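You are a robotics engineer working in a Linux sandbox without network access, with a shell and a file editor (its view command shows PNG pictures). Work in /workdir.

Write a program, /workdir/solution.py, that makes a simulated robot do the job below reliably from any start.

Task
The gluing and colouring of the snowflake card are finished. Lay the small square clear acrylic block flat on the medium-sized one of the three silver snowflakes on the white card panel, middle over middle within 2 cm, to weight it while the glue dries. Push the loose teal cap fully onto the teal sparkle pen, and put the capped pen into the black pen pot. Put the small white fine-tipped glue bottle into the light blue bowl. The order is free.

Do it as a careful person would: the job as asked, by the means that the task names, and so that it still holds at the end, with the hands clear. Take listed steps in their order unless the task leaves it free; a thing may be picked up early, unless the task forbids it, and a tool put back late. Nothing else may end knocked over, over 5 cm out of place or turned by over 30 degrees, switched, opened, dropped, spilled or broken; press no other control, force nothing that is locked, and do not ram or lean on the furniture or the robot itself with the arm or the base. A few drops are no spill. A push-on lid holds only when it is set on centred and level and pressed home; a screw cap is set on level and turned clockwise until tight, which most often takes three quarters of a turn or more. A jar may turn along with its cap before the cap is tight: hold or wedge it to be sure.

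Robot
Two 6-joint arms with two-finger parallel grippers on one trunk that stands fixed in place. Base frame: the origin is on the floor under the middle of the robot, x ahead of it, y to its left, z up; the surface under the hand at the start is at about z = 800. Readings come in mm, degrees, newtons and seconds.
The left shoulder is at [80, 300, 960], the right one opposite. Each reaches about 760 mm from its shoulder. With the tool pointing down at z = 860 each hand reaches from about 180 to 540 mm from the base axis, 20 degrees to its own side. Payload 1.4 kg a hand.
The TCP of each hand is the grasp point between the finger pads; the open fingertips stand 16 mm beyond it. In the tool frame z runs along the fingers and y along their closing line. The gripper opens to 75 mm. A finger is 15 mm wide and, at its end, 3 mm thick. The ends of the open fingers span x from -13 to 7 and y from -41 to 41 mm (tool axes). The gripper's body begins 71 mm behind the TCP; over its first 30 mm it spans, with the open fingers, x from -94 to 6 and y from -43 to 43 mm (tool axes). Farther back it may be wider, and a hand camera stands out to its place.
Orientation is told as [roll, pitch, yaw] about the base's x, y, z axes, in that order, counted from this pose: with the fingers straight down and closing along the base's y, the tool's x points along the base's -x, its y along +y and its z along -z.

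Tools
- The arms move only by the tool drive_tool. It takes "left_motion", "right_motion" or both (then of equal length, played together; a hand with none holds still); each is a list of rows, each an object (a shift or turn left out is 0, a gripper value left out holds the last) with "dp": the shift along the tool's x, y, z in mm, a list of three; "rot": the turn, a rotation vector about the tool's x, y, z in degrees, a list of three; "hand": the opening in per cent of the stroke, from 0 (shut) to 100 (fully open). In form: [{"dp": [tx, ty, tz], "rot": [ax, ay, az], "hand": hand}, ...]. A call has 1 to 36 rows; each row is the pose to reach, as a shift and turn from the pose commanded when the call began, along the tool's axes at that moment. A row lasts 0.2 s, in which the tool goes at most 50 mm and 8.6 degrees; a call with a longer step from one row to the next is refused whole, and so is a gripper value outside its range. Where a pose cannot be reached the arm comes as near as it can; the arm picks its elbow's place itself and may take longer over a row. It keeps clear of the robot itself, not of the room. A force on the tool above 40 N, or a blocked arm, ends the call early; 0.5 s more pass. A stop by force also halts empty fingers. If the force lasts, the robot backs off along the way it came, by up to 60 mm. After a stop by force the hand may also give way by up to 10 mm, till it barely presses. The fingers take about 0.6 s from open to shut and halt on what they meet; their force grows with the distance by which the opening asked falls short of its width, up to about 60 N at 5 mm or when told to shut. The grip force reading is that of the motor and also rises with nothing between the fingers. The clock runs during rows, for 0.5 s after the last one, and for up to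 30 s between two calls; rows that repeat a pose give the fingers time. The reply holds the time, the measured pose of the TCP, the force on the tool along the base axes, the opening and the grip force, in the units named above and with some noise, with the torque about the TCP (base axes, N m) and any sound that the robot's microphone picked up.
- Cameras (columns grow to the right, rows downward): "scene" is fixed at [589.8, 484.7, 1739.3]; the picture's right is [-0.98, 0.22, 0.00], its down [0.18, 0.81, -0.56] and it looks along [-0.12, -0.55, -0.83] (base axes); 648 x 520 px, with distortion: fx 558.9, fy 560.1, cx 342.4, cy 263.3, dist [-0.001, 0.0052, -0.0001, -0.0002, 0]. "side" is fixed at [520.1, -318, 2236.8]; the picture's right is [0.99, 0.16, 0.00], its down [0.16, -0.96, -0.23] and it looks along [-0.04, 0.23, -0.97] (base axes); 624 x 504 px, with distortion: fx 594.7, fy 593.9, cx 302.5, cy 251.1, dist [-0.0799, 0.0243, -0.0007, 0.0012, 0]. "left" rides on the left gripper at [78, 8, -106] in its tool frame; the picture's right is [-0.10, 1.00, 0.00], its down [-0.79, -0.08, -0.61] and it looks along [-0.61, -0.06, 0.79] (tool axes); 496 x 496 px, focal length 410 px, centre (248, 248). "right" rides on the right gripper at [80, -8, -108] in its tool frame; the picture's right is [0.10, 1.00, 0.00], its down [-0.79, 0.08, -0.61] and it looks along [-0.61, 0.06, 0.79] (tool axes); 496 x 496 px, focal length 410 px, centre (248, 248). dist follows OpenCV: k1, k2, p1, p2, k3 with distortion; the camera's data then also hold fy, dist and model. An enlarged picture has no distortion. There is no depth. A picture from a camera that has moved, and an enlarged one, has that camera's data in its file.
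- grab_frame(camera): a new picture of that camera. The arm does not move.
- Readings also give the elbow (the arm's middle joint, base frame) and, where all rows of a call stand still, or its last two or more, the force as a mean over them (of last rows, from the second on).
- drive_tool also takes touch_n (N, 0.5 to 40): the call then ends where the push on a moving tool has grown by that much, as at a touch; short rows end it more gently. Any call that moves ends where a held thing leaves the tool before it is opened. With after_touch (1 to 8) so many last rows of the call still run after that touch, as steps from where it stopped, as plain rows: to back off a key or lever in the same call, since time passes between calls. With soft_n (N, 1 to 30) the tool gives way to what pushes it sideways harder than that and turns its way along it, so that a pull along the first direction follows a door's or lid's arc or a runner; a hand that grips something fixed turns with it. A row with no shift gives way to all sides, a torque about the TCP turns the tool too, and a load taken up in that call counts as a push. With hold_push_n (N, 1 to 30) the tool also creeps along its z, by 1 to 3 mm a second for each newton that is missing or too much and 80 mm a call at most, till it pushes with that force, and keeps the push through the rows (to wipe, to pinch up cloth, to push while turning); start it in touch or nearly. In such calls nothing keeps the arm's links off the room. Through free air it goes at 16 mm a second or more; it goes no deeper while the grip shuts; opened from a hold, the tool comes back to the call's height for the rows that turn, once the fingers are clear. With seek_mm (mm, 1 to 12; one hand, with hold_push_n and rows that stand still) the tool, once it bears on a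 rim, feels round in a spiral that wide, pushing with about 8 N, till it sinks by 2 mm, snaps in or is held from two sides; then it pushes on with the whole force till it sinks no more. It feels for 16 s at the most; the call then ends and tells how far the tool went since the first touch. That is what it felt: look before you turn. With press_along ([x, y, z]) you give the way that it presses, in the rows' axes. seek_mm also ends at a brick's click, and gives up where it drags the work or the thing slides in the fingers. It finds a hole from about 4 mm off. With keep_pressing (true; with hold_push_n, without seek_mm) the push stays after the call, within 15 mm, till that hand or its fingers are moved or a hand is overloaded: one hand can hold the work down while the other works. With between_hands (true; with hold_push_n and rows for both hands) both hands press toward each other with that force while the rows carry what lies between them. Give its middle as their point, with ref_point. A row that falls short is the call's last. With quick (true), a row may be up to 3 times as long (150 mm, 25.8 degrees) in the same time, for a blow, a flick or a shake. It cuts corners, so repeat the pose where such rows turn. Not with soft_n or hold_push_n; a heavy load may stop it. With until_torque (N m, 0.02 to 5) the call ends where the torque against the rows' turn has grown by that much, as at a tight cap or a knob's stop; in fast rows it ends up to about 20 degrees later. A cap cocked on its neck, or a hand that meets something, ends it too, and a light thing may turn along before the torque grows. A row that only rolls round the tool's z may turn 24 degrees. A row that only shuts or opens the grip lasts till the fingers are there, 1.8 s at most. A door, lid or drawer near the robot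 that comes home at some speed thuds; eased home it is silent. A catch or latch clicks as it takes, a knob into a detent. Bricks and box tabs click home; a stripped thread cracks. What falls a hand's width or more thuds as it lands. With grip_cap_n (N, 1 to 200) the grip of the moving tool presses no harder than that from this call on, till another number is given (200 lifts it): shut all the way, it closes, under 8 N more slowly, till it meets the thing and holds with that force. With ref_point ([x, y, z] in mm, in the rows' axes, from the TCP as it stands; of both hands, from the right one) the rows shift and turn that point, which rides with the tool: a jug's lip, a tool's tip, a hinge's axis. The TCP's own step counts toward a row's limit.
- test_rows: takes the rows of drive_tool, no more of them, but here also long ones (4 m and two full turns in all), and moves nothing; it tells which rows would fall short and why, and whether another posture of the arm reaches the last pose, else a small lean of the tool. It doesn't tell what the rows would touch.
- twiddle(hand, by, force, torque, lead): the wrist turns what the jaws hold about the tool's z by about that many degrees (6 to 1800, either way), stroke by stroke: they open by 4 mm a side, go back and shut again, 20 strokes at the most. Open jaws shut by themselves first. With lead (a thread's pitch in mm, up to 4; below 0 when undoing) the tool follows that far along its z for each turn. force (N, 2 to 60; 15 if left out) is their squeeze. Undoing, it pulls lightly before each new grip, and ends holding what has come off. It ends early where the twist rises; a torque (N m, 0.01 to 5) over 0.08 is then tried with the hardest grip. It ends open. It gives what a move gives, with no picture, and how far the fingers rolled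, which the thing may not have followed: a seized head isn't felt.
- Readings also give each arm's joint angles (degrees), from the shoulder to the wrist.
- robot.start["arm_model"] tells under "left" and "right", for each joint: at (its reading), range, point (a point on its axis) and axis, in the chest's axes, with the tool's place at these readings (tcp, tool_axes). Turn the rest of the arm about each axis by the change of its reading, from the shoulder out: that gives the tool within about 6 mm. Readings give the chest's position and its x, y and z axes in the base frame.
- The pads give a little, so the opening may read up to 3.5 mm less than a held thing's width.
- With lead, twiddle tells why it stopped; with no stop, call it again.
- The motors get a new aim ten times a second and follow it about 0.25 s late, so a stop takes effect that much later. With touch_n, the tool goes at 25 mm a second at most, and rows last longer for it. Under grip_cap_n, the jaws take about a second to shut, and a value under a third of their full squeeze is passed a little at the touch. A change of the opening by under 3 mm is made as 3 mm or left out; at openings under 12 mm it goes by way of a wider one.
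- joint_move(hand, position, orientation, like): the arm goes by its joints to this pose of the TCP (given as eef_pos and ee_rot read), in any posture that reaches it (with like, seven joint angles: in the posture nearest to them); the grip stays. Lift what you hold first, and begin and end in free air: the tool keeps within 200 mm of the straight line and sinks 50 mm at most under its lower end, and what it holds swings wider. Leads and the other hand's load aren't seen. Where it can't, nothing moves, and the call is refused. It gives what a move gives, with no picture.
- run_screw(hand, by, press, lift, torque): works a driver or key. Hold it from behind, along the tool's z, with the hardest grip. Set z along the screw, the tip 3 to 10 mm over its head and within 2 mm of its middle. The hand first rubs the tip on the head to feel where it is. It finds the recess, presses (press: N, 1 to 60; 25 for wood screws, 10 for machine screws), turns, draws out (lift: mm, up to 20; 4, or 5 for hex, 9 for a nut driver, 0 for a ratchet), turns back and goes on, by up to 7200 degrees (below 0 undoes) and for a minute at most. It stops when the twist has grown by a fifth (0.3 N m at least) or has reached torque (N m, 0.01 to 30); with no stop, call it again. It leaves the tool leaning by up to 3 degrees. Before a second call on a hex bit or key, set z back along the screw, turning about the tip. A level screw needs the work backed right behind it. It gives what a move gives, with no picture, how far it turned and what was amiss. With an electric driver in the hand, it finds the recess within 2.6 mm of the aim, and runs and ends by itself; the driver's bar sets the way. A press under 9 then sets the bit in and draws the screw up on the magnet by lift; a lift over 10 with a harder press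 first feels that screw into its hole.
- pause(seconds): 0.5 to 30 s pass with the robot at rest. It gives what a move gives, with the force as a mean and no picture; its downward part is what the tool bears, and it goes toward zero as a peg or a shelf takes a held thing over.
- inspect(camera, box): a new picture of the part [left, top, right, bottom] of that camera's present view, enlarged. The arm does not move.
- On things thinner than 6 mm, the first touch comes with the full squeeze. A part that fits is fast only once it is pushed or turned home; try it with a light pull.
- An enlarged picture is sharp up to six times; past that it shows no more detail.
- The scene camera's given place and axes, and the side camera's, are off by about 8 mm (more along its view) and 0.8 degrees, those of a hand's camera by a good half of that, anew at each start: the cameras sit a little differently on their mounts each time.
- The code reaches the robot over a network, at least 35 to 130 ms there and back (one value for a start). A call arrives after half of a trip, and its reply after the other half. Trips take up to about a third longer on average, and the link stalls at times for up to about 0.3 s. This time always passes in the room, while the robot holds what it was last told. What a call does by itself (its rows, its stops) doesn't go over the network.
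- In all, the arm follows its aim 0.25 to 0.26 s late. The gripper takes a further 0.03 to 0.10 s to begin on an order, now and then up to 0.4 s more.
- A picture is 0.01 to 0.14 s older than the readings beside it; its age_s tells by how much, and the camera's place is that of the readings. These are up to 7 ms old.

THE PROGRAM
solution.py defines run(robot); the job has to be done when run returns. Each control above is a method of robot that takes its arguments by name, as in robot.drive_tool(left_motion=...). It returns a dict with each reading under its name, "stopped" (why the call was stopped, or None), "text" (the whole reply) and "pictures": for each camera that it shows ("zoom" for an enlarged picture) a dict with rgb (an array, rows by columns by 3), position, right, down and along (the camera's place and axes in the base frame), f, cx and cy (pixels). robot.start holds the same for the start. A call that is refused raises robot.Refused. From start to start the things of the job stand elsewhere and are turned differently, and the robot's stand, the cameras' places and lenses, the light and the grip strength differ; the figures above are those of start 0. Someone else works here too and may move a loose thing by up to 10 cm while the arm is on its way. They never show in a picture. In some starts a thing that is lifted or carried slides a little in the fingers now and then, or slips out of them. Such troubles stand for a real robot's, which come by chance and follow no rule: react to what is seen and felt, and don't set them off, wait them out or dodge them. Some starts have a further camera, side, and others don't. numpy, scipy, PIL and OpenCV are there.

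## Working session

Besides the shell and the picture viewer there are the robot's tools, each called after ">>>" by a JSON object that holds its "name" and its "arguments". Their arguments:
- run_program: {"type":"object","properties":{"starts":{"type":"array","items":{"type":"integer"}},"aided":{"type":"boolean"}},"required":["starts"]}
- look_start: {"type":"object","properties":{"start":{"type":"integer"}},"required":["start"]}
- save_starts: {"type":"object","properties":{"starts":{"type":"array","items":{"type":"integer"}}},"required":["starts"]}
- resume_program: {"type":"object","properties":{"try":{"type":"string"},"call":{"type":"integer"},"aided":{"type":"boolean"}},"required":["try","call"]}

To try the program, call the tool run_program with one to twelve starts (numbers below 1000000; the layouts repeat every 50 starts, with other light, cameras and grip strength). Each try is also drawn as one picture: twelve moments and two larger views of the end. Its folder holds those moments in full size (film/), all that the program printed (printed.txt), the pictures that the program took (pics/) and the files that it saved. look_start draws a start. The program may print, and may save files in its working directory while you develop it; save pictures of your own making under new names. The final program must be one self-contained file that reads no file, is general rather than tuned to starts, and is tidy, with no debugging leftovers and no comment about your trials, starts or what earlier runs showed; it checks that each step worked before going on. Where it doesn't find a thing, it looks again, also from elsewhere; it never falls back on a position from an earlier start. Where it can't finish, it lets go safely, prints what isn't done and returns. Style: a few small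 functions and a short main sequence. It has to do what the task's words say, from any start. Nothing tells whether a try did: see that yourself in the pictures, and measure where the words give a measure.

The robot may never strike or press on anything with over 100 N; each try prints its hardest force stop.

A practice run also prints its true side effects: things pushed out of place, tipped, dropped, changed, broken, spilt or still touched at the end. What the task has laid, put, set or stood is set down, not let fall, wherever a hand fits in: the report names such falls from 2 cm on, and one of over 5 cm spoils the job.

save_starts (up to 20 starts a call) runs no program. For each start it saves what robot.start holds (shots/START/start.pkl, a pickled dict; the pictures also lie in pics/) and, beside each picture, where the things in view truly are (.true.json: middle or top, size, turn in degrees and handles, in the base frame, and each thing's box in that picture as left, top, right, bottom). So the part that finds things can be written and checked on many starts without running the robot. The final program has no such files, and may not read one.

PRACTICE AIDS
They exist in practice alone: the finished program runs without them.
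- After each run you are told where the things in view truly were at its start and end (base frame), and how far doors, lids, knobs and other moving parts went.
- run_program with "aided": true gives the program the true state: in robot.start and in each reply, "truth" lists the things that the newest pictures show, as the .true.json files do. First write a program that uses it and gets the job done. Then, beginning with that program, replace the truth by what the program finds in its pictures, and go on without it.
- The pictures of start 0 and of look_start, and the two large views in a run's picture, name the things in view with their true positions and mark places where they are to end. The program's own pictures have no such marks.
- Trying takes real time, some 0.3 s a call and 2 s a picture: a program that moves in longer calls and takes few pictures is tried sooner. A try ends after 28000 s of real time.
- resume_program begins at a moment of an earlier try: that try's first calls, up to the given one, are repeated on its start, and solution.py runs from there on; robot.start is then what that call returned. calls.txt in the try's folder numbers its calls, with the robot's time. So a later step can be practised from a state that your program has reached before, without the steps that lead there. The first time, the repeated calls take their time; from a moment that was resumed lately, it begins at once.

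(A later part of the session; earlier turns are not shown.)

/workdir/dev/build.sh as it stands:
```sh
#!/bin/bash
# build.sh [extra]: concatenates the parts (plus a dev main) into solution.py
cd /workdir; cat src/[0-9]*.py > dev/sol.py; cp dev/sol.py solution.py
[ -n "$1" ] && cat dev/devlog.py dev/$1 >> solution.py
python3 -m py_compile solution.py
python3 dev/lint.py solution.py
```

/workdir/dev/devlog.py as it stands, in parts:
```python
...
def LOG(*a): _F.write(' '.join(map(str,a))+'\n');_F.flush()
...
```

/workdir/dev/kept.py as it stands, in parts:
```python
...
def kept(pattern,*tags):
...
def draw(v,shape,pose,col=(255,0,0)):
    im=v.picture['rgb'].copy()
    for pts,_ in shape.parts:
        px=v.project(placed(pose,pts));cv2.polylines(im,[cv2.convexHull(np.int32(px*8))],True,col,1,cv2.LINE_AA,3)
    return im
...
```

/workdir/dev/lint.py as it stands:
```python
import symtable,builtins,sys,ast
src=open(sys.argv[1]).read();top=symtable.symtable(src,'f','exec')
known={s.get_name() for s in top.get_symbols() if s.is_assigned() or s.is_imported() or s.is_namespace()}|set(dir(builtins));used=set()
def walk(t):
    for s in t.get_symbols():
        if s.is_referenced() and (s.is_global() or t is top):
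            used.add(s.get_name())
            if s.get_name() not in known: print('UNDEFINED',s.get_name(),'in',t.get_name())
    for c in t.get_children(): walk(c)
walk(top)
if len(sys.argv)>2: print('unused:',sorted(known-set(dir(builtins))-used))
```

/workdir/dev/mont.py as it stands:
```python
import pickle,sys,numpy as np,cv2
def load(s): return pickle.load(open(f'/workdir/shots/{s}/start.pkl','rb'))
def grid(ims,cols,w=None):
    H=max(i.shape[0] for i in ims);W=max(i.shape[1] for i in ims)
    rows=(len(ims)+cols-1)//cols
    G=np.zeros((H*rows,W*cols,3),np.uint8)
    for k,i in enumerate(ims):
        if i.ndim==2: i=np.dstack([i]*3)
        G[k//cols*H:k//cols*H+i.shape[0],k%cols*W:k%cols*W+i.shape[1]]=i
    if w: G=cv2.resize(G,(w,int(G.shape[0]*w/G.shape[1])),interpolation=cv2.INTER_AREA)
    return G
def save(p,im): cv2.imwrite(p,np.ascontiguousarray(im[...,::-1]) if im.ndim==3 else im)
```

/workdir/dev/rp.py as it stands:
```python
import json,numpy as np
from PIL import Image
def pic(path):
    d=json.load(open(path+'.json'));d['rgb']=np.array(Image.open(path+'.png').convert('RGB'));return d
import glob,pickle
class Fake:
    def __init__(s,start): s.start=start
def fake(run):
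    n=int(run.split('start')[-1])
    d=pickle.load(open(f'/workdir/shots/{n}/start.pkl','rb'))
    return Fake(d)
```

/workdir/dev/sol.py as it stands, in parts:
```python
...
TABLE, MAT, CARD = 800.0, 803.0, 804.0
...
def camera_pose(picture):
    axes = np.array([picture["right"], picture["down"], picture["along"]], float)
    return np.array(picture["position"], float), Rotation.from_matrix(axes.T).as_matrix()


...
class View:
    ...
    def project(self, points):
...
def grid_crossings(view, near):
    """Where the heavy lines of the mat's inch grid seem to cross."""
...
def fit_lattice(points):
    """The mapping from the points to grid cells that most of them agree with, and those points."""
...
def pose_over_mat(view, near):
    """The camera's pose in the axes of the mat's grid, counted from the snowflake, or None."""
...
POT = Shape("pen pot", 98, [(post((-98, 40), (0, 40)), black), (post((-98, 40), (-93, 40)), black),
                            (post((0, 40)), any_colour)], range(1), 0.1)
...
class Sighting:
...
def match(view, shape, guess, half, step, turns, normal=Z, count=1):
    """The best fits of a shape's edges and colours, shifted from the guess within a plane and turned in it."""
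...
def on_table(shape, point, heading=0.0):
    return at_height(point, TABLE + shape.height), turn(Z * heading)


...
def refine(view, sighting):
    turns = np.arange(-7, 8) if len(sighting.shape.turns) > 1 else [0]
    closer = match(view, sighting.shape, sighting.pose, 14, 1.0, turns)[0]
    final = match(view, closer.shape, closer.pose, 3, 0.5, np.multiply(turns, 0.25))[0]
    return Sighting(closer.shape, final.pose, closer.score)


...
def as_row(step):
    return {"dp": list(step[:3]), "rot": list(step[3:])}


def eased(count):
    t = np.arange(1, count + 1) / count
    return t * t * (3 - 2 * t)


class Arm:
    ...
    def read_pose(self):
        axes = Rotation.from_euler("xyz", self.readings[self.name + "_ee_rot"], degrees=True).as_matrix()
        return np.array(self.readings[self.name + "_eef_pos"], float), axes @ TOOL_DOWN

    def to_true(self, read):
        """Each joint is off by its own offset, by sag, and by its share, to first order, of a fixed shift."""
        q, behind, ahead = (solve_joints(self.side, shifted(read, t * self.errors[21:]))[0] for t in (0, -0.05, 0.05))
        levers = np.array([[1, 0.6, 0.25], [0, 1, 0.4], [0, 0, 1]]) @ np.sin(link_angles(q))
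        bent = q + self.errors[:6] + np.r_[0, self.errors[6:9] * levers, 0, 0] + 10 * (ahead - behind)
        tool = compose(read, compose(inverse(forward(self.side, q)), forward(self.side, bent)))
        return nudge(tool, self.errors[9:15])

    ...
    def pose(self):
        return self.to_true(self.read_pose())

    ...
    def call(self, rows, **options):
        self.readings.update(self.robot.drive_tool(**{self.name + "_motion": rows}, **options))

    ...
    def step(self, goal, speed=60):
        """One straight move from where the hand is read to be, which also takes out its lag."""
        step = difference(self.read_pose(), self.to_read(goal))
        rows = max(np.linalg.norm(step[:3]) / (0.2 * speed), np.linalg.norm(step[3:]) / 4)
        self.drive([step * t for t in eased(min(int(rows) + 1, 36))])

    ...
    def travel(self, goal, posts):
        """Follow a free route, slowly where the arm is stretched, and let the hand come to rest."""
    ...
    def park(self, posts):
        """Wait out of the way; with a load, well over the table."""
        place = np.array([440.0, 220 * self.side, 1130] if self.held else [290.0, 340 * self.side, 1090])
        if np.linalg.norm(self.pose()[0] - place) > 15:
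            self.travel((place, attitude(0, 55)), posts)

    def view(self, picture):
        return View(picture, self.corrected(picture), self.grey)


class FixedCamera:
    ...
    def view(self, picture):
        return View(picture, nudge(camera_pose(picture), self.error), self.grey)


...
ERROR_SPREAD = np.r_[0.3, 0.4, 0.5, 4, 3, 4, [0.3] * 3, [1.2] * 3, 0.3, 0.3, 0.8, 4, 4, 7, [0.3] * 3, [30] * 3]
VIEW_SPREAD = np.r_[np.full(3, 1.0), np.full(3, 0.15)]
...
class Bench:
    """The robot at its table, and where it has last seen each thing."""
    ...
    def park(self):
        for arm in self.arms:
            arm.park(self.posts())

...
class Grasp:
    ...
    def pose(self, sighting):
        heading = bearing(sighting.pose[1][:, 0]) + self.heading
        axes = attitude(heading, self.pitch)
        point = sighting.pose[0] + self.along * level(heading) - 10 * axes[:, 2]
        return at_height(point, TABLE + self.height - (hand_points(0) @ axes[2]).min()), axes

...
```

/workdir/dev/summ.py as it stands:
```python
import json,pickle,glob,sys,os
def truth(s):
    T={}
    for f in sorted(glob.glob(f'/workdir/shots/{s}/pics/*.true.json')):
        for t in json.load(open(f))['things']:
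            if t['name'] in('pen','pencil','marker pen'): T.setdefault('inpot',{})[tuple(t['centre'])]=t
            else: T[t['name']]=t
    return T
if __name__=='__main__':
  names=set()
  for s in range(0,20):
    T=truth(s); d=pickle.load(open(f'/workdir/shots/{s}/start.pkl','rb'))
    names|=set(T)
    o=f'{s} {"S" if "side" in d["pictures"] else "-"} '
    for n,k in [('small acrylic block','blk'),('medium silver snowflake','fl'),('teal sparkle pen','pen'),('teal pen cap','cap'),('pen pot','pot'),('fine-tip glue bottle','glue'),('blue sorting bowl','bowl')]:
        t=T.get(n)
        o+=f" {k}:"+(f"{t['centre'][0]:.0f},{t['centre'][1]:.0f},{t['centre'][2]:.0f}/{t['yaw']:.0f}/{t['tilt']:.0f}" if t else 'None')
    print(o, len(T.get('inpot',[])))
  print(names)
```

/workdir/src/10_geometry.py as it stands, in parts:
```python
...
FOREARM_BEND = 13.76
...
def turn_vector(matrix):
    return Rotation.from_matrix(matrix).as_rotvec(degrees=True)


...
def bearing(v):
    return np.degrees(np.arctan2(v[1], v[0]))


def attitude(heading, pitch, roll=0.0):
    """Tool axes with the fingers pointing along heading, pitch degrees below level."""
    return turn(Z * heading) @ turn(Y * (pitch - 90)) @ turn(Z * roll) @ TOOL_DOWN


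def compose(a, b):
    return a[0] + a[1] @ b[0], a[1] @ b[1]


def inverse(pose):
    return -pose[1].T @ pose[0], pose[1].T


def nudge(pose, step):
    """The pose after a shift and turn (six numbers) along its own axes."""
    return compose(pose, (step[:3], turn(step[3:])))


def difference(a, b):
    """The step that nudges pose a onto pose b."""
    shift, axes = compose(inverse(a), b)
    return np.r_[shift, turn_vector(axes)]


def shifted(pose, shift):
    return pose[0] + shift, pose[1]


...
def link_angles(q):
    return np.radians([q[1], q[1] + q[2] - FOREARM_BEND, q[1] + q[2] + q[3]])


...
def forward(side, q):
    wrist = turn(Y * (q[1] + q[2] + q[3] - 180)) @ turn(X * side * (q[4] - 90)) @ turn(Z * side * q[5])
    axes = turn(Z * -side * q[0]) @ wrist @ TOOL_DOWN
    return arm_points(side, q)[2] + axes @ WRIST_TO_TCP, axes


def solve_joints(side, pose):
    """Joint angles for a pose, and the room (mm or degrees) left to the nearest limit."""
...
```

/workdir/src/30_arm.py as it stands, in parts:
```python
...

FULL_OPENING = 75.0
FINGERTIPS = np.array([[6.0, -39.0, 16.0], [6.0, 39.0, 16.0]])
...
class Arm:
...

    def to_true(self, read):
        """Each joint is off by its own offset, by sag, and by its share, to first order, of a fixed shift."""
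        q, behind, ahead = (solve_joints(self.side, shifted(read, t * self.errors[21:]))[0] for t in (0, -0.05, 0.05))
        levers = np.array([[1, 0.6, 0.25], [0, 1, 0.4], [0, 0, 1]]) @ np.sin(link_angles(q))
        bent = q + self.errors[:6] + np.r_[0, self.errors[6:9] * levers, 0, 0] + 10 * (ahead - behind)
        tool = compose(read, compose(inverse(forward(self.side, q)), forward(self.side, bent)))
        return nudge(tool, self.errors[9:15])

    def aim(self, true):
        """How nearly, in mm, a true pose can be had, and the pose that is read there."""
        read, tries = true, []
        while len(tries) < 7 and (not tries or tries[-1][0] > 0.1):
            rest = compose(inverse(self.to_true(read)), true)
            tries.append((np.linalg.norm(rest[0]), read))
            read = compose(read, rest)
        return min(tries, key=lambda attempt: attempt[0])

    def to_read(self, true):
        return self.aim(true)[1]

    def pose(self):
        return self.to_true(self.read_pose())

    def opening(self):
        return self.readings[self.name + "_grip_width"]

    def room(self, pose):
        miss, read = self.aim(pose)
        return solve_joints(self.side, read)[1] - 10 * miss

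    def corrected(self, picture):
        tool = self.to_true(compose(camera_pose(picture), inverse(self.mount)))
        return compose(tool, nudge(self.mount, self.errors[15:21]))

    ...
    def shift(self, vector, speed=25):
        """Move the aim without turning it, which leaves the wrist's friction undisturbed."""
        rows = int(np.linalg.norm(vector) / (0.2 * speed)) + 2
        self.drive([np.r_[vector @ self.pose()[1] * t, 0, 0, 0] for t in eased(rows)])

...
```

```bash
cd /workdir/dev; cat > k17.py <<'EOF'
from kept import *
D=[]
for s in range(40):
    f=np.array(truth(s)['medium silver snowflake']['centre']);d=sorted(np.hypot(f[0]-60,f[1]-y) for y in (300,-300));D.append((round(d[0]),round(d[1]),s))
print(sorted(D))
P=pickle.load(open('/workdir/runs/028_start11/P.pkl','rb'));b=Bench(fake('start11'));L=b.left
for a,c,q in P[6:11]: print(q,solve_joints(1,compose(camera_pose(c),inverse(L.mount)))[0])
for f in sorted(glob.glob('/workdir/runs/02*/state.pkl')):
    st=pickle.load(open(f,'rb'));print(f.split('/')[-2],*[(e[3:6],e[21:]) for e in st['errors']])
EOF
timeout 200 python3 k17.py
```

```text
[(576, 623, 9), (600, 696, 22), (618, 668, 1), (618, 668, 18), (618, 668, 34), (618, 668, 39), (640, 643, 12), (640, 643, 19), (640, 643, 21), (648, 737, 20), (648, 737, 31), (665, 711, 6), (665, 711, 13), (665, 711, 17), (665, 711, 23), (667, 708, 4), (667, 708, 8), (667, 708, 14), (667, 708, 16), (667, 708, 30), (685, 687, 27), (695, 779, 11), (695, 779, 28), (695, 779, 38), (711, 755, 5), (711, 755, 7), (711, 755, 25), (711, 755, 35), (730, 733, 0), (730, 733, 2), (730, 733, 3), (730, 733, 10), (730, 733, 15), (730, 733, 24), (730, 733, 26), (730, 733, 29), (730, 733, 32), (730, 733, 33), (730, 733, 36), (730, 733, 37)]
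[11.0, 61.2, 0.0, 43.7, 30.1, 86.4, 86.2] [11.  61.2 43.7 30.  86.2 86.2]
[23.3, 61.8, 0.0, 43.5, 30.2, 94.6, -85.5] [ 23.3  61.3  44.5  29.5  94.6 -85.5]
[30.9, 21.5, 0.0, 90.0, 28.8, 113.7, 55.6] [ 30.9  21.5  90.1  28.7 113.7  55.6]
[21.0, 66.5, 0.0, 32.3, 46.2, 120.1, 34.7] [ 21.   66.3  32.6  46.1 120.1  34.7]
[32.7, 50.0, 0.0, 32.6, 76.7, 104.3, -26.4] [ 32.7  49.7  33.1  76.4 104.4 -26.4]
023_start0 (array([ 2.6,  1.5, -0.4]), array([10.8, -3.1, -3.3])) (array([-0.9,  0.5,  0.8]), array([-0.5,  1.2,  3.2]))
024_start1 (array([ 0.2,  2.5, -0. ]), array([ 0.9, -4.7, -0.8])) (array([-1.3,  1.1,  4. ]), array([-5.4, -3.6,  0.6]))
024_start2 (array([-2.9,  1.6, -1.8]), array([-9.6, -3.7,  2.8])) (array([ 1.3,  2.1, -0. ]), array([7.5, 4.1, 0.9]))
024_start3 (array([ 0.1,  2.8, -3.7]), array([-0.2, -8.2,  0.7])) (array([5. , 0.6, 1.7]), array([22.3, -1.1, -4.6]))
024_start4 (array([ 0.1, -1.3, -1.8]), array([ 2. ,  2.2, -0.7])) (array([ 1.6,  0.9, -3.1]), array([6.3, 3.5, 0. ]))
024_start5 (array([ 3.5, -0.4, -2.5]), array([13.7, -0.3, -2.2])) (array([ 1. , -0.7,  0.3]), array([ 6.3, -1. ,  1. ]))
024_start6 (array([-1.6,  1.9,  0.3]), array([-8.2, -3.4,  0.2])) (array([-2.5,  0.8,  3.4]), array([-8.5, -3.4,  4.2]))
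025_start2 (array([-2.8,  1.6, -1.9]), array([-9.4, -4.4,  2.4])) (array([ 1.7,  2.1, -0.1]), array([ 8.4,  4.8, -0.9]))
025_start4 (array([ 0.1, -1.3, -1.7]), array([ 2.1,  1.5, -0.8])) (array([ 1.5,  0.7, -3.3]), array([7.8, 4. , 0.5]))
025_start5 (array([ 3.7, -0.3, -2.4]), array([13.4, -0.2, -2.3])) (array([ 1.2, -0.7,  0.3]), array([ 6.4, -1. ,  0.2]))
025_start6 (array([-1.6,  2. ,  0.3]), array([-7.8, -3.4, -0. ])) (array([-2.3,  0.8,  3.3]), array([-8.7, -3.3,  2.9]))
025_start7 (array([ 2. ,  1.1, -0.9]), array([ 8.2, -3.4, -0.2])) (array([-3.9, -0.6, -2.4]), array([-13. ,   0.1,   4.6]))
025_start8 (array([-1.6, -1.2,  1.4]), array([-6.7,  3.2,  1.4])) (array([-0.9, -1.1, -0. ]), array([-4.3, -1. , -0.3]))
026_start10 (array([0.1, 0.5, 1.3]), array([ 0.5, -0.8, -1.2])) (array([ 1.2, -1.2,  1. ]), array([ 7.2, -3.9, -0.6]))
026_start11 (array([-5. , -0.8,  2.8]), array([-24.5,   4.7, -21.6])) (array([ 0.1, -0.3, -1. ]), array([1.6, 0.5, 0.7]))
026_start12 (array([-0.4, -1.2,  1.8]), array([ 3.1,  4. , -1.7])) (array([-1.4,  1.5, -0.7]), array([-3.1,  4.4,  2.5]))
026_start13 (array([ 0.3,  0.9, -0.7]), array([ 2.2, -0.5, -0.6])) (array([-4.3,  0.8,  1.3]), array([-17.5,  -1.1,   3.8]))
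026_start2 (array([-2.9,  1.6, -1.9]), array([-9.3, -4.2,  2. ])) (array([1.6, 2.1, 0. ]), array([ 7.3,  3.9, -0.3]))
026_start3 (array([-0.2,  2.8, -3.7]), array([ 0.2, -7.7,  2.3])) (array([4.8, 0.7, 1.8]), array([21.9, -1.6, -3.3]))
```

```bash
cd /workdir; cat dev/m_r.py; cat > dev/m_s.py <<'EOF'
def run(robot):
    bench=Bench(robot);P=[]
    for arm in bench.arms: arm.step(shifted(arm.pose(), Z * (TABLE + 190 - arm.pose()[0][2])), speed=120)
    bench.park()
    flake=np.array([t['centre'] for t in robot.start['truth'] if t['name']=='medium silver snowflake'][0],float)
    for arm in bench.arms[:1] if flake[1]>50 else bench.arms[1:]:
        q1=-arm.side*bearing(flake-[60,300*arm.side,0]);last=None
        for bend in (50,36,26,19,14,10,7,4,2,0.3):
            q=np.array([q1,72-bend/2,bend+13.76,155-72-13.76-bend/2,90,0]);pose=forward(arm.side,q)
            if last is None: arm.travel(pose,np.zeros((0,4)))
            else:
                rows=[difference(arm.read_pose(),forward(arm.side,last+(q-last)*t)) for t in eased(8)]
                arm.call([as_row(r) for r in rows+8*rows[-1:]])
            last=q;arm.readings.update(robot.pause(seconds=2))
            LOG(bend,arm.readings[arm.name+'_joint angles'],arm.readings['stopped'],arm.readings[arm.name+'_force'])
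            P.append((arm.name,robot.grab_frame(camera=arm.name)['pictures'][arm.name],arm.readings[arm.name+'_joint angles']))
    pickle.dump((flake,P),open('P.pkl','wb'))
EOF
dev/build.sh m_s.py
```

```text
def run(robot):
    bench=Bench(robot);L=bench.left;trace(bench)
    for arm in bench.arms: arm.step(shifted(arm.pose(), Z * (TABLE + 190 - arm.pose()[0][2])), speed=120)
    bench.park();flake=np.array([727,103,804.]);posts=Sighting(POT,on_table(POT,[424,323])).posts()+[0,0,20,0];P=[]
    for pose in islice(viewpoints(L,flake,posts),14):
        try: L.travel(pose,posts)
        except Trouble as e: LOG(e)
        a=look(L).picture;L.readings.update(robot.pause(seconds=4));b=look(L).picture;P.append((a,b,L.readings['left_joint angles']));LOG(L.readings['time'],P[-1][2])
    pickle.dump(P,open('P.pkl','wb'))
UNDEFINED MOUTH in mouth_is_near
```

>>> {"name": "run_program", "arguments": {"starts": [11,13], "aided": true}}

```text
start 11: the program ran to its end; ended at 82 s after 37 calls; force stops 0; side effects: none; picture: runs/029_start11/film.png
truly, at the start (base frame, mm): small acrylic block middle [492.0, 82.0, 805.0], turned -117.0 degrees; medium silver snowflake middle [727.0, 103.0, 804.0], turned -88.0 degrees; teal sparkle pen middle [495.0, 199.0, 806.0], turned -90.0 degrees; pen pot middle [424.0, 323.0, 849.0], turned -99.0 degrees; fine-tip glue bottle middle [575.0, -20.0, 812.0], turned -90.0 degrees; blue sorting bowl middle [455.0, -242.0, 821.0], turned 102.0 degrees; pencil middle [449.0, 303.0, 889.0], turned 142.0 degrees; pen middle [451.0, 332.0, 875.0], turned -163.0 degrees; pen middle [419.0, 295.0, 875.0], turned 83.0 degrees; marker pen middle [429.0, 339.0, 871.0], turned 7.0 degrees; pen middle [398.0, 312.0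, 875.0], turned 21.0 degrees; pencil middle [399.0, 343.0, 889.0], turned -37.0 degrees; teal pen cap middle [560.0, 230.0, 820.0], turned -90.0 degrees; large acrylic block middle [655.0, 375.0, 806.0], turned -82.0 degrees; white background card middle [670.0, 500.0, 800.0], turned -94.0 degrees; silver sparkle pen middle [664.0, -268.0, 806.0], turned 95.0 degrees
truly, at the end (base frame, mm): small acrylic block middle [492.0, 82.0, 805.0], turned -117.0 degrees; medium silver snowflake middle [727.0, 103.0, 804.0], turned -88.0 degrees; teal sparkle pen middle [495.0, 199.0, 806.0], turned -90.0 degrees; pen pot middle [424.0, 323.0, 849.0], turned -99.0 degrees; fine-tip glue bottle middle [575.0, -20.0, 812.0], turned -90.0 degrees; blue sorting bowl middle [455.0, -242.0, 821.0], turned 102.0 degrees; teal pen cap middle [560.0, 230.0, 820.0], turned -90.0 degrees; glue nozzle middle [615.0, -20.0, 812.0], turned -90.0 degrees; small silver snowflake middle [769.0, 133.0, 804.0], turned -67.0 degrees; white card panel middle [768.0, 95.0, 804.0], turned -129.0 degrees; pencil middle [449.0, 303.0, 889.0], turned 142.0 degrees; grid paper pad middle [774.0, 89.0, 802.0], turned -90.0 degrees; pen middle [419.0, 295.0, 875.0], turned 83.0 degrees; large silver snowflake middle [784.0, 66.0, 804.0], turned -33.0 degrees; pen middle [451.0, 332.0, 875.0], turned -163.0 degrees; marker pen middle [429.0, 339.0, 871.0], turned 7.0 degrees

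start 13: the program ran to its end; ended at 78 s after 36 calls; force stops 0; side effects: none; picture: runs/029_start13/film.png
truly, at the start (base frame, mm): small acrylic block middle [413.0, 16.0, 805.0], turned 103.0 degrees; medium silver snowflake middle [677.0, 53.0, 804.0], turned -88.0 degrees; teal sparkle pen middle [445.0, 149.0, 806.0], turned -90.0 degrees; pen pot middle [465.0, 303.0, 849.0], turned -109.0 degrees; fine-tip glue bottle middle [525.0, -70.0, 812.0], turned -90.0 degrees; blue sorting bowl middle [375.0, -249.0, 821.0], turned -54.0 degrees; pen middle [437.0, 296.0, 875.0], turned 11.0 degrees; pencil middle [444.0, 327.0, 889.0], turned -47.0 degrees; pen middle [455.0, 277.0, 875.0], turned 73.0 degrees; marker pen middle [472.0, 318.0, 871.0], turned -3.0 degrees; pencil middle [486.0, 279.0, 889.0], turned 132.0 degrees; pen middle [493.0, 308.0, 875.0], turned -173.0 degrees; silver sparkle pen middle [614.0, -318.0, 806.0], turned 95.0 degrees; teal pen cap middle [510.0, 180.0, 820.0], turned -90.0 degrees; silver pen cap middle [619.0, -374.0, 806.0], turned 95.0 degrees; gold sparkle pen middle [651.0, -322.0, 806.0], turned 98.0 degrees
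truly, at the end (base frame, mm): small acrylic block middle [413.0, 16.0, 805.0], turned 103.0 degrees; medium silver snowflake middle [677.0, 53.0, 804.0], turned -88.0 degrees; teal sparkle pen middle [445.0, 149.0, 806.0], turned -90.0 degrees; pen pot middle [465.0, 303.0, 849.0], turned -109.0 degrees; fine-tip glue bottle middle [525.0, -70.0, 812.0], turned -90.0 degrees; blue sorting bowl middle [375.0, -249.0, 821.0], turned -54.0 degrees; teal pen cap middle [510.0, 180.0, 820.0], turned -90.0 degrees; small silver snowflake middle [719.0, 83.0, 804.0], turned -67.0 degrees; white card panel middle [718.0, 45.0, 804.0], turned -129.0 degrees; grid paper pad middle [724.0, 39.0, 802.0], turned -90.0 degrees; glue nozzle middle [565.0, -70.0, 812.0], turned -90.0 degrees; large silver snowflake middle [734.0, 16.0, 804.0], turned -33.0 degrees; pencil middle [486.0, 279.0, 889.0], turned 132.0 degrees; pen middle [455.0, 277.0, 875.0], turned 73.0 degrees; pen middle [493.0, 308.0, 875.0], turned -173.0 degrees; large acrylic block middle [605.0, 325.0, 806.0], turned -82.0 degrees
```

```bash
cd /workdir/dev; cat ../runs/029_start11/log.txt; cat > k18.py <<'EOF'
from kept import *
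b=Bench(fake('start11'));L=b.left;flake,P=pickle.load(open('/workdir/runs/029_start11/P.pkl','rb'))
E=np.array([0,-0.8,0.5,-8.4,-0.2,3.8,0.1,0.3,0.2,-0.8,-0.1,-0.8,-0.1,-0.1,-0.1,1.2,-2.7,-2.4,0,0.1,0.1,-29.1,4.2,2.3]);S=[]
for n,p,q in P:
    for k in (1,0.5,0.2,0):
        L.errors=E.copy();L.errors[21:]*=k;v=L.view(p);o=pose_over_mat(v,flake)
        if o is not None: break
    else: print(q,'none');continue
    L.errors=E;t=compose((flake,np.eye(3)),o);S.append((q,p,t))
    tool=compose(t,inverse(nudge(L.mount,L.errors[15:21])));read=compose(camera_pose(p),inverse(L.mount));est=L.to_true(read);tool0=nudge(tool,-E[9:15])
    print(np.round(q),'read',read[0],'true',tool[0],'miss',tool[0]-est[0],turn_vector(tool[1]@est[1].T),'qtrue',solve_joints(1,tool0)[0])
pickle.dump(S,open('/tmp/s11b.pkl','wb'))
EOF
timeout 300 python3 k18.py
```

```text
50 [16.5, 47.1, 0.0, 63.6, 44.1, 90.0, 0.3] None [0.1, 0.6, 1.1]
36 [16.6, 53.8, 0.0, 51.1, 50.5, 90.3, 0.2] None [-4.1, 2.6, -0.3]
26 [16.5, 58.8, 0.0, 39.7, 56.3, 90.2, 0.0] None [-1.7, 0.7, 0.6]
19 [16.5, 62.7, 0.0, 32.8, 60.0, 90.1, 0.0] None [5.5, -2.1, 1.1]
14 [16.4, 67.3, 0.0, 26.2, 63.2, 89.6, -0.1] None [8.7, -3.0, 0.4]
10 [16.4, 67.1, 0.0, 23.5, 64.5, 89.8, -0.1] None [8.4, -2.7, 0.5]
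7 [16.5, 66.2, 0.0, 22.8, 63.9, 90.1, 0.1] None [-0.6, 0.6, -1.1]
4 [16.5, 70.8, 0.0, 19.1, 67.3, 90.1, 0.1] None [5.1, -1.9, -1.3]
2 [16.5, 68.8, 0.0, 16.2, 67.6, 90.1, 0.1] None [-1.9, 0.2, -0.2]
0.3 [16.5, 72.5, 0.0, 15.6, 68.8, 90.1, 0.1] None [2.7, -0.1, -1.8]
[16. 47.  0. 64. 44. 90.  0.] read [564.2 150.1 873.3] true [560.  144.5 886.7] miss [-0.2  1.4 -0.6] [-0.1 -0.   0.2] qtrue [16.9 37.9 79.1 29.6 90.   4.7]
[17. 54.  0. 51. 50. 90.  0.] read [582.4 144.7 874.5] true [576.3 140.5 886.2] miss [ 0.2  2.1 -1.2] [-0.1  0.   0.2] qtrue [16.8 42.5 71.3 33.4 90.2  4.5]
[16. 59.  0. 40. 56. 90.  0.] read [595.8 141.3 883.6] true [584.1 137.9 893.3] miss [ 0.4  1.  -1.4] [-0.1 -0.   0.2] qtrue [16.9 43.9 67.4 35.4 90.1  4.3]
[16. 63.  0. 33. 60. 90.  0.] read [600.4 140.  880.1] true [581.7 138.6 887.5] miss [ 3.6 -0.1  0.3] [-0.1  0.1  0.1] qtrue [16.9 44.2 68.  35.3 90.1  4.3]
[16. 67.  0. 26. 63. 90. -0.] read [602.4 138.6 869.2] true [565.8 141.4 870.9] miss [11.5 -3.7  3. ] [0.1 0.2 0.2] qtrue [17.  42.1 75.  31.6 89.8  4.3]
[16. 67.  0. 24. 64. 90. -0.] read [606.6 138.1 883.5] true [560.7 143.7 881.4] miss [ 39.9 -12.4  13.1] [-0.1  0.2 -0. ] qtrue [16.9 38.8 78.7 29.6 89.8  4.2]
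[16. 66.  0. 23. 64. 90.  0.] read [612.  136.9 897.3] true [557.4 145.8 892.6] miss [ 44.  -13.   16.4] [-0.1  0.1  0. ] qtrue [16.9 35.5 82.4 26.9 90.   4.3]
[16. 71.  0. 19. 67. 90.  0.] read [603.1 139.3 869.3] true [540.7 151.  861.4] miss [156.7 -47.   48.2] [-0.   0.2  0.1] qtrue [16.8 37.  85.6 26.5 90.   4.3]
[16. 69.  0. 16. 68. 90.  0.] read [612.6 136.7 902.7] true [614.5 128.3 919.1] miss [152.1 -46.   58.7] [0.  0.4 0.1] qtrue [16.9 51.3 49.  44.5 90.1  4.4]
[16. 72.  0. 16. 69. 90.  0.] read [604.9 138.7 869.1] true [583.7 138.1 875.1] miss [119.5 -35.4  37.1] [0.  0.4 0. ] qtrue [16.8 46.9 65.3 36.9 90.   4.3]
```

```bash
cd /workdir; python3 - <<'EOF'
p='src/30_arm.py';s=open(p).read()
a=s.index('    def to_true(self, read):');b=s.index('    def pose(self):')
s=s[:a]+'''    def to_true(self, read):
        """Each joint is off by its own offset, by sag, and by its share, to first order, of a fixed shift."""
        q, behind, ahead = (solve_joints(self.side, shifted(read, t * self.errors[21:]))[0] for t in (0, -0.01, 0.01))
        levers = np.array([[1, 0.6, 0.25], [0, 1, 0.4], [0, 0, 1]]) @ np.sin(link_angles(q))
        bend = np.sin(np.radians(min(q[2] - FOREARM_BEND, 90))) ** 2
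        share = 50 * (ahead - behind) * bend / (bend + DAMP)
        bent = q + self.errors[:6] + np.r_[0, self.errors[6:9] * levers, 0, 0] + share
        tool = compose(read, compose(inverse(forward(self.side, q)), forward(self.side, bent)))
        return nudge(tool, self.errors[9:15])

    def aim(self, true):
        """The pose that is read at a true one, and the room to the arm's limits, less if it is not quite met."""
        q, room = solve_joints(self.side, true)
        read, tries = shifted(forward(self.side, q - self.errors[:6]), -self.errors[21:]), []
        while len(tries) < 7 and (len(tries) < 2 or tries[-1][0] > 0.1):
            rest = compose(inverse(self.to_true(read)), true)
            tries.append((np.linalg.norm(rest[0]), compose(read, rest)))
            read = tries[-1][1]
        miss, read = min(tries, key=lambda attempt: attempt[0])
        return read, min(room, solve_joints(self.side, read)[1] - 5 * miss)

    def to_read(self, true):
        return self.aim(true)[0]

'''+s[b:]
s=s.replace('''        miss, read = self.aim(pose)
        return solve_joints(self.side, read)[1] - 10 * miss
''','''        return self.aim(pose)[1]
''')
s=s.replace("FULL_OPENING = 75.0","DAMP = 0.009\nFULL_OPENING = 75.0")
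open(p,'w').write(s)
EOF
dev/build.sh m_g.py; cd dev; cat > k16.py <<'EOF'
from kept import *
import time,sol
b=Bench(fake('start11'));L=b.left;S=pickle.load(open('/tmp/s11.pkl','rb'))+pickle.load(open('/tmp/s11b.pkl','rb'))[:8]
s=ERROR_SPREAD;x=np.zeros(24)
def mis(x):
    L.errors=x;return np.concatenate([x/s,(L.to_true(L.home)[0]-L.home[0])/2]+[difference(L.corrected(p),t)/VIEW_SPREAD for n,p,t in S if n[3]>25])
for D in (0.005,0.013,0.009):
    sol.DAMP=D;t=time.time();r=least_squares(mis,x,max_nfev=30);x=r.x;mis(x);print(D,r.cost,r.nfev,x,time.time()-t,flush=True)
for q,p,t in S:
    tool=compose(t,inverse(nudge(L.mount,L.errors[15:21])));read=compose(camera_pose(p),inverse(L.mount));est=L.to_true(read)
    print(np.round(q),'tcp miss',tool[0]-est[0],turn_vector(tool[1]@est[1].T))
for sg in (1,-1,0.5,0.3,0.15,-0.3,0):
    L.errors=x*sg;out=[]
    for r in range(620,700,4):
        p=(np.array([60+r,300,815.]),attitude(0,40));rd,m=L.aim(p);out.append(f'{r}:{np.linalg.norm(L.to_true(rd)[0]-p[0]):.1f}/{m:.0f}') if -15<m<25 else 0
    print(sg,*out)
L.errors=x;t=time.time()
for i in range(200): L.room((np.array([500,200,900.]),attitude(0,60)))
print((time.time()-t)/200)
EOF
timeout 200 python3 k16.py
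```

```text
UNDEFINED tweak in run
0.005 52.191147985695174 17 [  0.   -0.9   0.5  -8.3  -0.2   3.9   0.1   0.3   0.2  -0.7  -0.1  -0.9  -0.1  -0.1  -0.1   1.5  -2.5  -2.4  -0.    0.1   0.1 -29.3   4.5   1.3] 1.618086576461792
0.013 49.945949407240704 5 [  0.1  -0.3  -0.3  -7.8  -0.2   4.    0.    0.1   0.3  -1.1  -0.4  -0.6  -0.1  -0.1  -0.    1.7  -3.7  -1.4  -0.    0.1   0.1 -32.7   5.8   1.7] 0.8635179996490479
0.009 45.887384940834785 5 [  0.   -0.6   0.1  -8.1  -0.2   3.9   0.1   0.2   0.3  -0.9  -0.3  -0.7  -0.1  -0.1  -0.1   1.6  -3.1  -1.9  -0.    0.1   0.1 -31.    5.1   1.6] 0.8682126998901367
[16. 30.  0. 65. 51. 90. -1.] tcp miss [0.7 0.5 0.5] [-0.  -0.   0.1]
[ 35.  49.   0.  52.  51. 127. 109.] tcp miss [ 0.   1.8 -0.9] [ 0.1 -0.  -0. ]
[ -7.  52.   0.  39.  66.  51. -85.] tcp miss [-0.6  0.1  1.3] [-0.2  0.   0.1]
[ 46.  43.   0.  72.  45. 132. -27.] tcp miss [-0.2  1.3 -1. ] [ 0.2 -0.1  0.1]
[-8. 49.  0. 44. 63. 50. 35.] tcp miss [-0.1 -1.5  1.2] [-0.3 -0.1 -0.1]
[ 16.  15.   0.  99.  21.  90. -89.] tcp miss [ 0.8 -0.1  0.2] [-0.2 -0.2  0.1]
[11. 61.  0. 44. 30. 86. 86.] tcp miss [-1.9 -1.2  0.2] [ 0.   0.  -0.1]
[ 23.  62.   0.  44.  30.  95. -86.] tcp miss [-0.7  2.   0.2] [0.2 0.3 0. ]
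[ 31.  22.   0.  90.  29. 114.  56.] tcp miss [-0.  -1.1  0. ] [ 0.2 -0.2 -0.2]
[ 21.  66.   0.  32.  46. 120.  35.] tcp miss [-0.2 -1.7 -0.5] [-0.   0.1 -0.2]
[ 33.  50.   0.  33.  77. 104. -26.] tcp miss [ 0.1  0.2 -1. ] [ 0.  -0.1  0.2]
[ 30.  34.   0.  80.  26. 113. -65.] tcp miss [-0.6 -1.4  0.4] [ 0.2 -0.  -0.2]
[  6.  33.   0.  62.  60.  64. -45.] tcp miss [ 0.3 -1.4  1.1] [ 0.  -0.1 -0. ]
[16. 47.  0. 64. 44. 90.  0.] tcp miss [ 0.3  0.9 -0.1] [-0.1 -0.1  0.1]
[17. 54.  0. 51. 50. 90.  0.] tcp miss [ 0.8  1.6 -0.7] [-0.1 -0.1  0.1]
[16. 59.  0. 40. 56. 90.  0.] tcp miss [ 0.6  0.5 -0.8] [-0.1 -0.1  0.1]
[16. 63.  0. 33. 60. 90.  0.] tcp miss [ 1.8 -0.1  0.5] [-0.  0.  0.]
[16. 67.  0. 26. 63. 90. -0.] tcp miss [-0.6 -0.8  0.5] [0.1 0.1 0.1]
[16. 67.  0. 24. 64. 90. -0.] tcp miss [ 2.9 -2.2  2.2] [-0.1  0.1 -0.1]
[16. 66.  0. 23. 64. 90.  0.] tcp miss [-3.6  0.4  0.8] [-0.1  0.  -0.1]
[16. 71.  0. 19. 67. 90.  0.] tcp miss [ 1.4 -1.   1.8] [-0.   0.2 -0. ]
1 628:0.0/21 632:1.4/5 692:0.0/-2 696:0.0/-6
-1 668:0.0/22 672:0.0/18 676:0.0/14 680:0.0/10 684:0.0/6 688:0.0/2 692:1.8/-2 696:0.1/-8
0.5 648:0.0/24 652:0.0/20 656:0.0/15 660:0.0/10 664:2.6/-7 692:0.0/-2 696:0.0/-6
0.3 656:0.0/24 660:0.0/20 664:0.0/16 668:0.0/12 672:0.0/7 676:14.5/-6 692:0.0/-2 696:0.0/-6
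0.15 664:0.0/21 668:0.0/17 672:0.0/13 676:0.0/9 680:0.0/5 684:0.0/1 692:0.0/-2 696:0.0/-6
-0.3 668:0.0/22 672:0.0/18 676:0.0/14 680:0.0/10 684:0.0/6 688:0.0/2 692:0.0/-2 696:0.0/-6
0 668:0.0/22 672:0.0/18 676:0.0/14 680:0.0/10 684:0.0/6 688:0.0/2 692:0.0/-2 696:0.0/-6
0.0008619368076324463
```

```bash
cd /workdir; sed -i 's/bend + DAMP/bend + 0.009/; /^DAMP = /d' src/30_arm.py; dev/build.sh m_g.py; cd dev; cat > k19.py <<'EOF'
from kept import *
b=Bench(fake('start11'));L=b.left;P=pickle.load(open('/workdir/runs/028_start11/P.pkl','rb'));flake=np.array([727,103,804.])
ims=[]
for a,c,q in P:
    v=L.view(c);cr=grid_crossings(v,flake);m,g=fit_lattice(cr[:,:2]);o=pose_over_mat(v,flake)
    print(np.round(q),len(cr),sum(g),None if o is None else difference(camera_pose(c),compose((flake,np.eye(3)),o)),flush=True)
    im=c['rgb'].copy()
    for p,k in zip(v.project(cr),g): cv2.circle(im,tuple(np.int32(p)),4,(0,255,0) if k else (255,0,0),1)
    cv2.drawMarker(im,tuple(np.int32(v.project(flake))),(0,0,255));ims.append(cv2.resize(im,(330,330),interpolation=cv2.INTER_AREA))
cv2.imwrite('/workdir/v/k19.png',np.vstack([np.hstack(ims[i:i+5]+[ims[0]*0]*(5-len(ims[i:i+5]))) for i in (0,5,10)])[...,::-1])
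EOF
timeout 300 python3 k19.py
```

```text
UNDEFINED tweak in run
[16. 30.  0. 65. 51. 90. -1.] 124 63 [-10.8  -5.5  -9.5  -8.2   3.   -2.8]
[ 35.  49.   0.  52.  51. 127. 109.] 107 0 None
[ -7.  52.   0.  39.  66.  51. -85.] 101 41 [-16.9  12.8 -12.9  -0.5   4.5   4.8]
[ 46.  43.   0.  72.  45. 132. -27.] 79 0 None
[-8. 49.  0. 44. 63. 50. 35.] 132 79 [  8.2 -13.1 -18.1  -5.2  -3.3  -1. ]
[ 16.  15.   0.  99.  21.  90. -89.] 112 63 [-10.7  18.9 -19.9   0.2   9.1   1.9]
[11. 61.  0. 44. 30. 86. 86.] 76 46 [  6.3  12.6 -30.8  -0.7  -4.1  -7.3]
[ 23.  62.   0.  44.  30.  95. -86.] 85 39 [-19.1  19.6 -22.   -0.4   9.2   1.2]
[ 31.  22.   0.  90.  29. 114.  56.] 108 0 None
[ 21.  66.   0.  32.  46. 120.  35.] 59 0 None
[ 33.  50.   0.  33.  77. 104. -26.] 108 36 [-30.  -16.   -7.2  -7.2   6.8  -2.4]
[ 30.  34.   0.  80.  26. 113. -65.] 105 49 [-18.8  12.  -15.6  -3.1   9.7  -1.2]
[  6.  33.   0.  62.  60.  64. -45.] 107 63 [-15.   -0.6  -6.3  -5.1   4.7   3.1]
[ 16.  14.   0. 101.  20.  90.  30.] 101 0 None
```

View /workdir/v/k19.png

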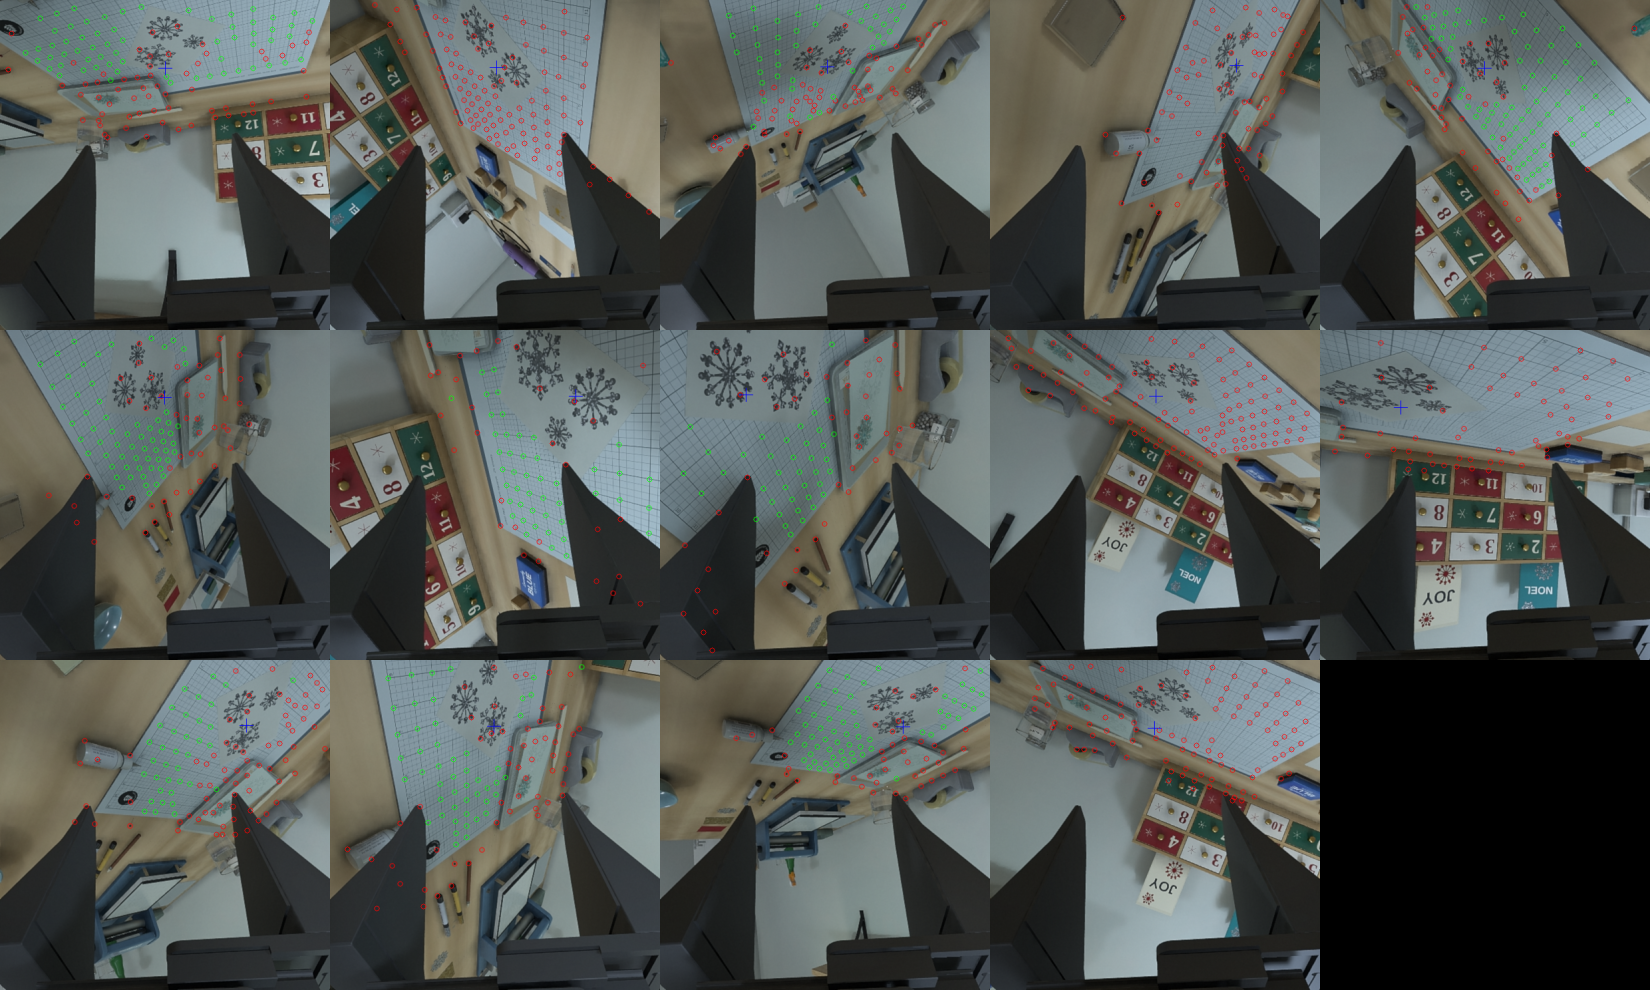

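```bash
cd /workdir/dev; grep -n "pot" ../runs/026_start12/log.txt | cut -c1-200; cat > k20.py <<'EOF'
from kept import *
ims=[]
for run,tag,vs,T,name,pose in kept('02[56]*','tri'):
    if name!='pen' or 'pen pot' not in T or pose[1][2,0]<0.7: continue
    c=np.array(T['pen pot']['centre'],float);before=Sighting(POT,on_table(POT,c+[5,-4,0]));v=vs[0]
    now=refine(v,match(v,POT,before.pose,24,1.5,[0])[0]);far=[round(refine(v,match(v,POT,on_table(POT,c+d),24,1.5,[0])[0]).score,2) for d in (60*X,-60*X,60*Y,-60*Y)]
    print(run,round(now.score,2),(now.pose[0]-c)[:2],far);ims.append(cv2.resize(draw(v,POT,now.pose),(400,400),interpolation=cv2.INTER_AREA))
ims=(ims+[ims[0]*0]*8)[:8]
cv2.imwrite('/workdir/v/k20.png',np.vstack([np.hstack(ims[:4]),np.hstack(ims[4:])])[...,::-1])
EOF
timeout 300 python3 k20.py
```

```text
1:9s inspect scene pen pot@[355.5 249.5 898. ]/0:0.57 -> pen pot@[356.5 249.5 898. ]/0:0.57 cpu0.1
2:9s inspect scene pen pot@[355.5 249.5 898. ]/0:0.56 -> pen pot@[356.5 249.5 898. ]/0:0.56 cpu0.1
4:106s inspect scene pen pot@[356.5 249.5 898. ]/0:0.57 -> pen pot@[353.5 261.  898. ]/0:0.57 cpu0.1
12:  pen pot 0.57 [3.5 2. ] 0
45:280s inspect scene pen pot@[353.5 261.  898. ]/0:0.57 -> pen pot@[345. 290. 898.]/0:0.14 cpu0.1
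47:  pot 5 est butt [ -1.9   0.4 135.6] true butt [ -6.2  30.  139.9] mid [ -5.  30. 208.]
50:  pot 13 est butt [3.2 0.4 8.7] true butt [ 0.  30.  11.6] mid [ 0. 30. 81.]
51:CHECK pot teal [0. 0.] [504. 311.]
52:== put_pen_in_pot 307s [-11. -25. 101.  70.  85. -11.] [-15. -25. 102.  69.  79. -12.]
026_start12 0.0 [ 11.5 -28. ] [np.float64(0.0), np.float64(0.0), np.float64(0.0), np.float64(0.0)]
026_start13 0.0 [ 16. -13.] [np.float64(0.01), np.float64(0.0), np.float64(0.0), np.float64(0.0)]
026_start2 0.0 [-36. -45.] [np.float64(0.01), np.float64(0.0), np.float64(0.0), np.float64(0.0)]
026_start3 0.0 [-36. -45.] [np.float64(0.0), np.float64(0.0), np.float64(0.0), np.float64(0.0)]
```

View /workdir/v/k20.png

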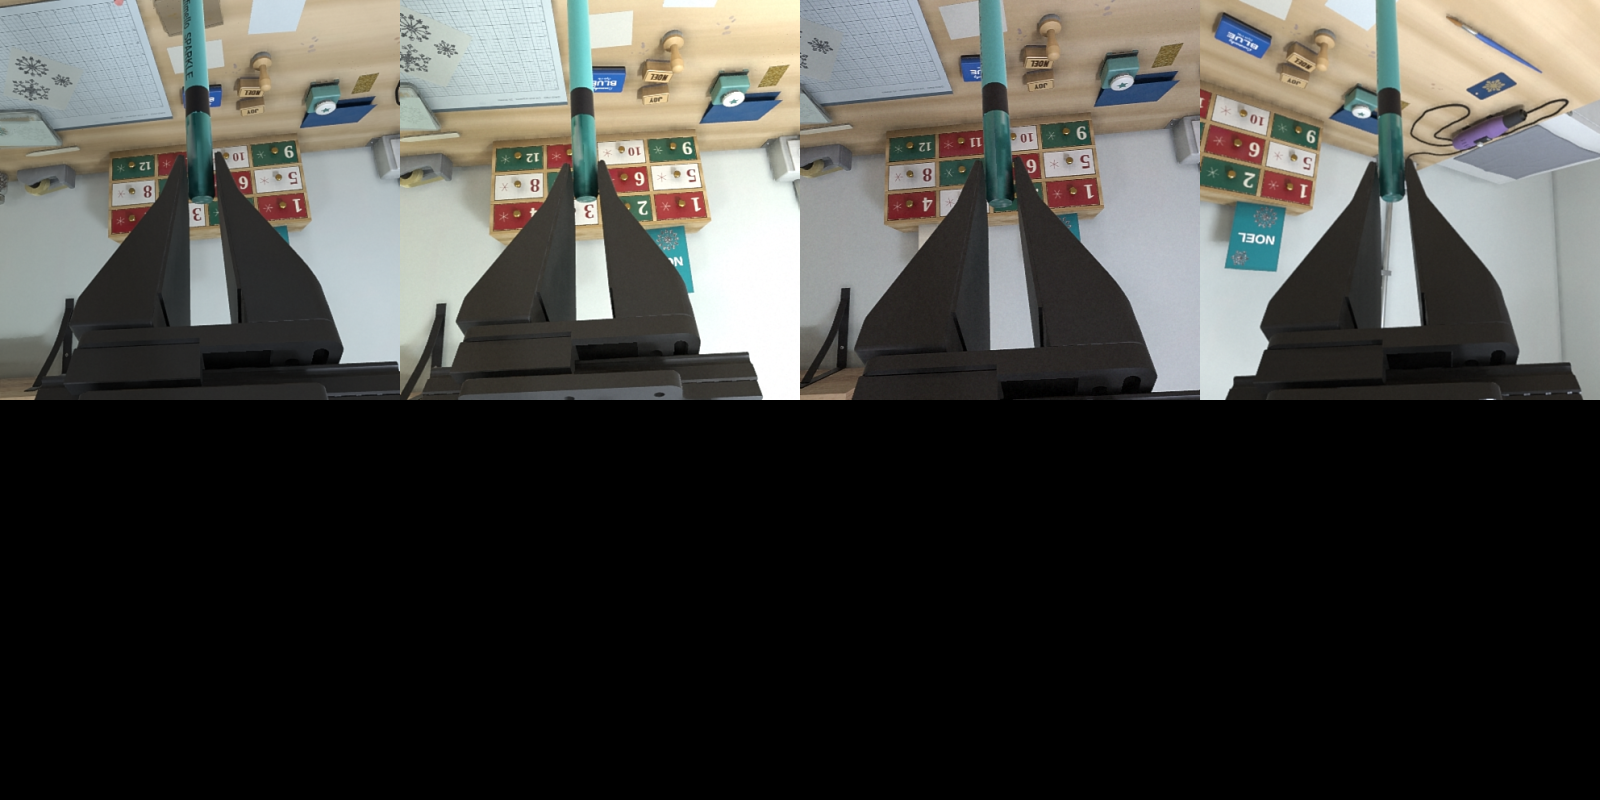

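```bash
cd /workdir/dev; cat > k21.py <<'EOF'
from kept import *
ims=[]
for run,tag,vs,T,pose,name in kept('026*','teal'):
    v=vs[0];c=np.array(T['pen pot']['centre'],float)
    now=refine(v,match(v,POT,on_table(POT,c),24,1.5,[0])[0])
    print(run,name,round(now.score,2),(now.pose[0]-c)[:2]);ims.append(cv2.resize(draw(v,POT,now.pose),(400,320),interpolation=cv2.INTER_AREA))
ims=(ims+[ims[0]*0]*16)[:16]
cv2.imwrite('/workdir/v/k20.png',np.vstack([np.hstack(ims[i:i+4]) for i in (0,4,8)])[...,::-1])
EOF
timeout 300 python3 k21.py
```

```text
026_start12 scene 0.14 [ 9.5 30. ]
026_start12 side 0.43 [3.5 0. ]
026_start12 scene 0.42 [3.5 2. ]
026_start12 side 0.52 [3.5 0. ]
026_start13 scene 0.25 [1.5 1.5]
026_start13 side 0.66 [2.5 0.5]
026_start13 scene 0.24 [0.5 0.5]
026_start13 side 0.68 [2.5 0. ]
026_start2 scene 0.27 [ 4.  -0.5]
026_start2 side 0.13 [19.5 -8.5]
026_start2 scene 0.39 [ 4.  -0.5]
026_start2 side 0.51 [ 3. -2.]
026_start3 scene 0.57 [ 0.5 -1. ]
026_start3 side 0.32 [-31.   3.]
026_start3 scene 0.56 [ 0.5 -1. ]
026_start3 side 0.57 [ 2.5 -1. ]
```

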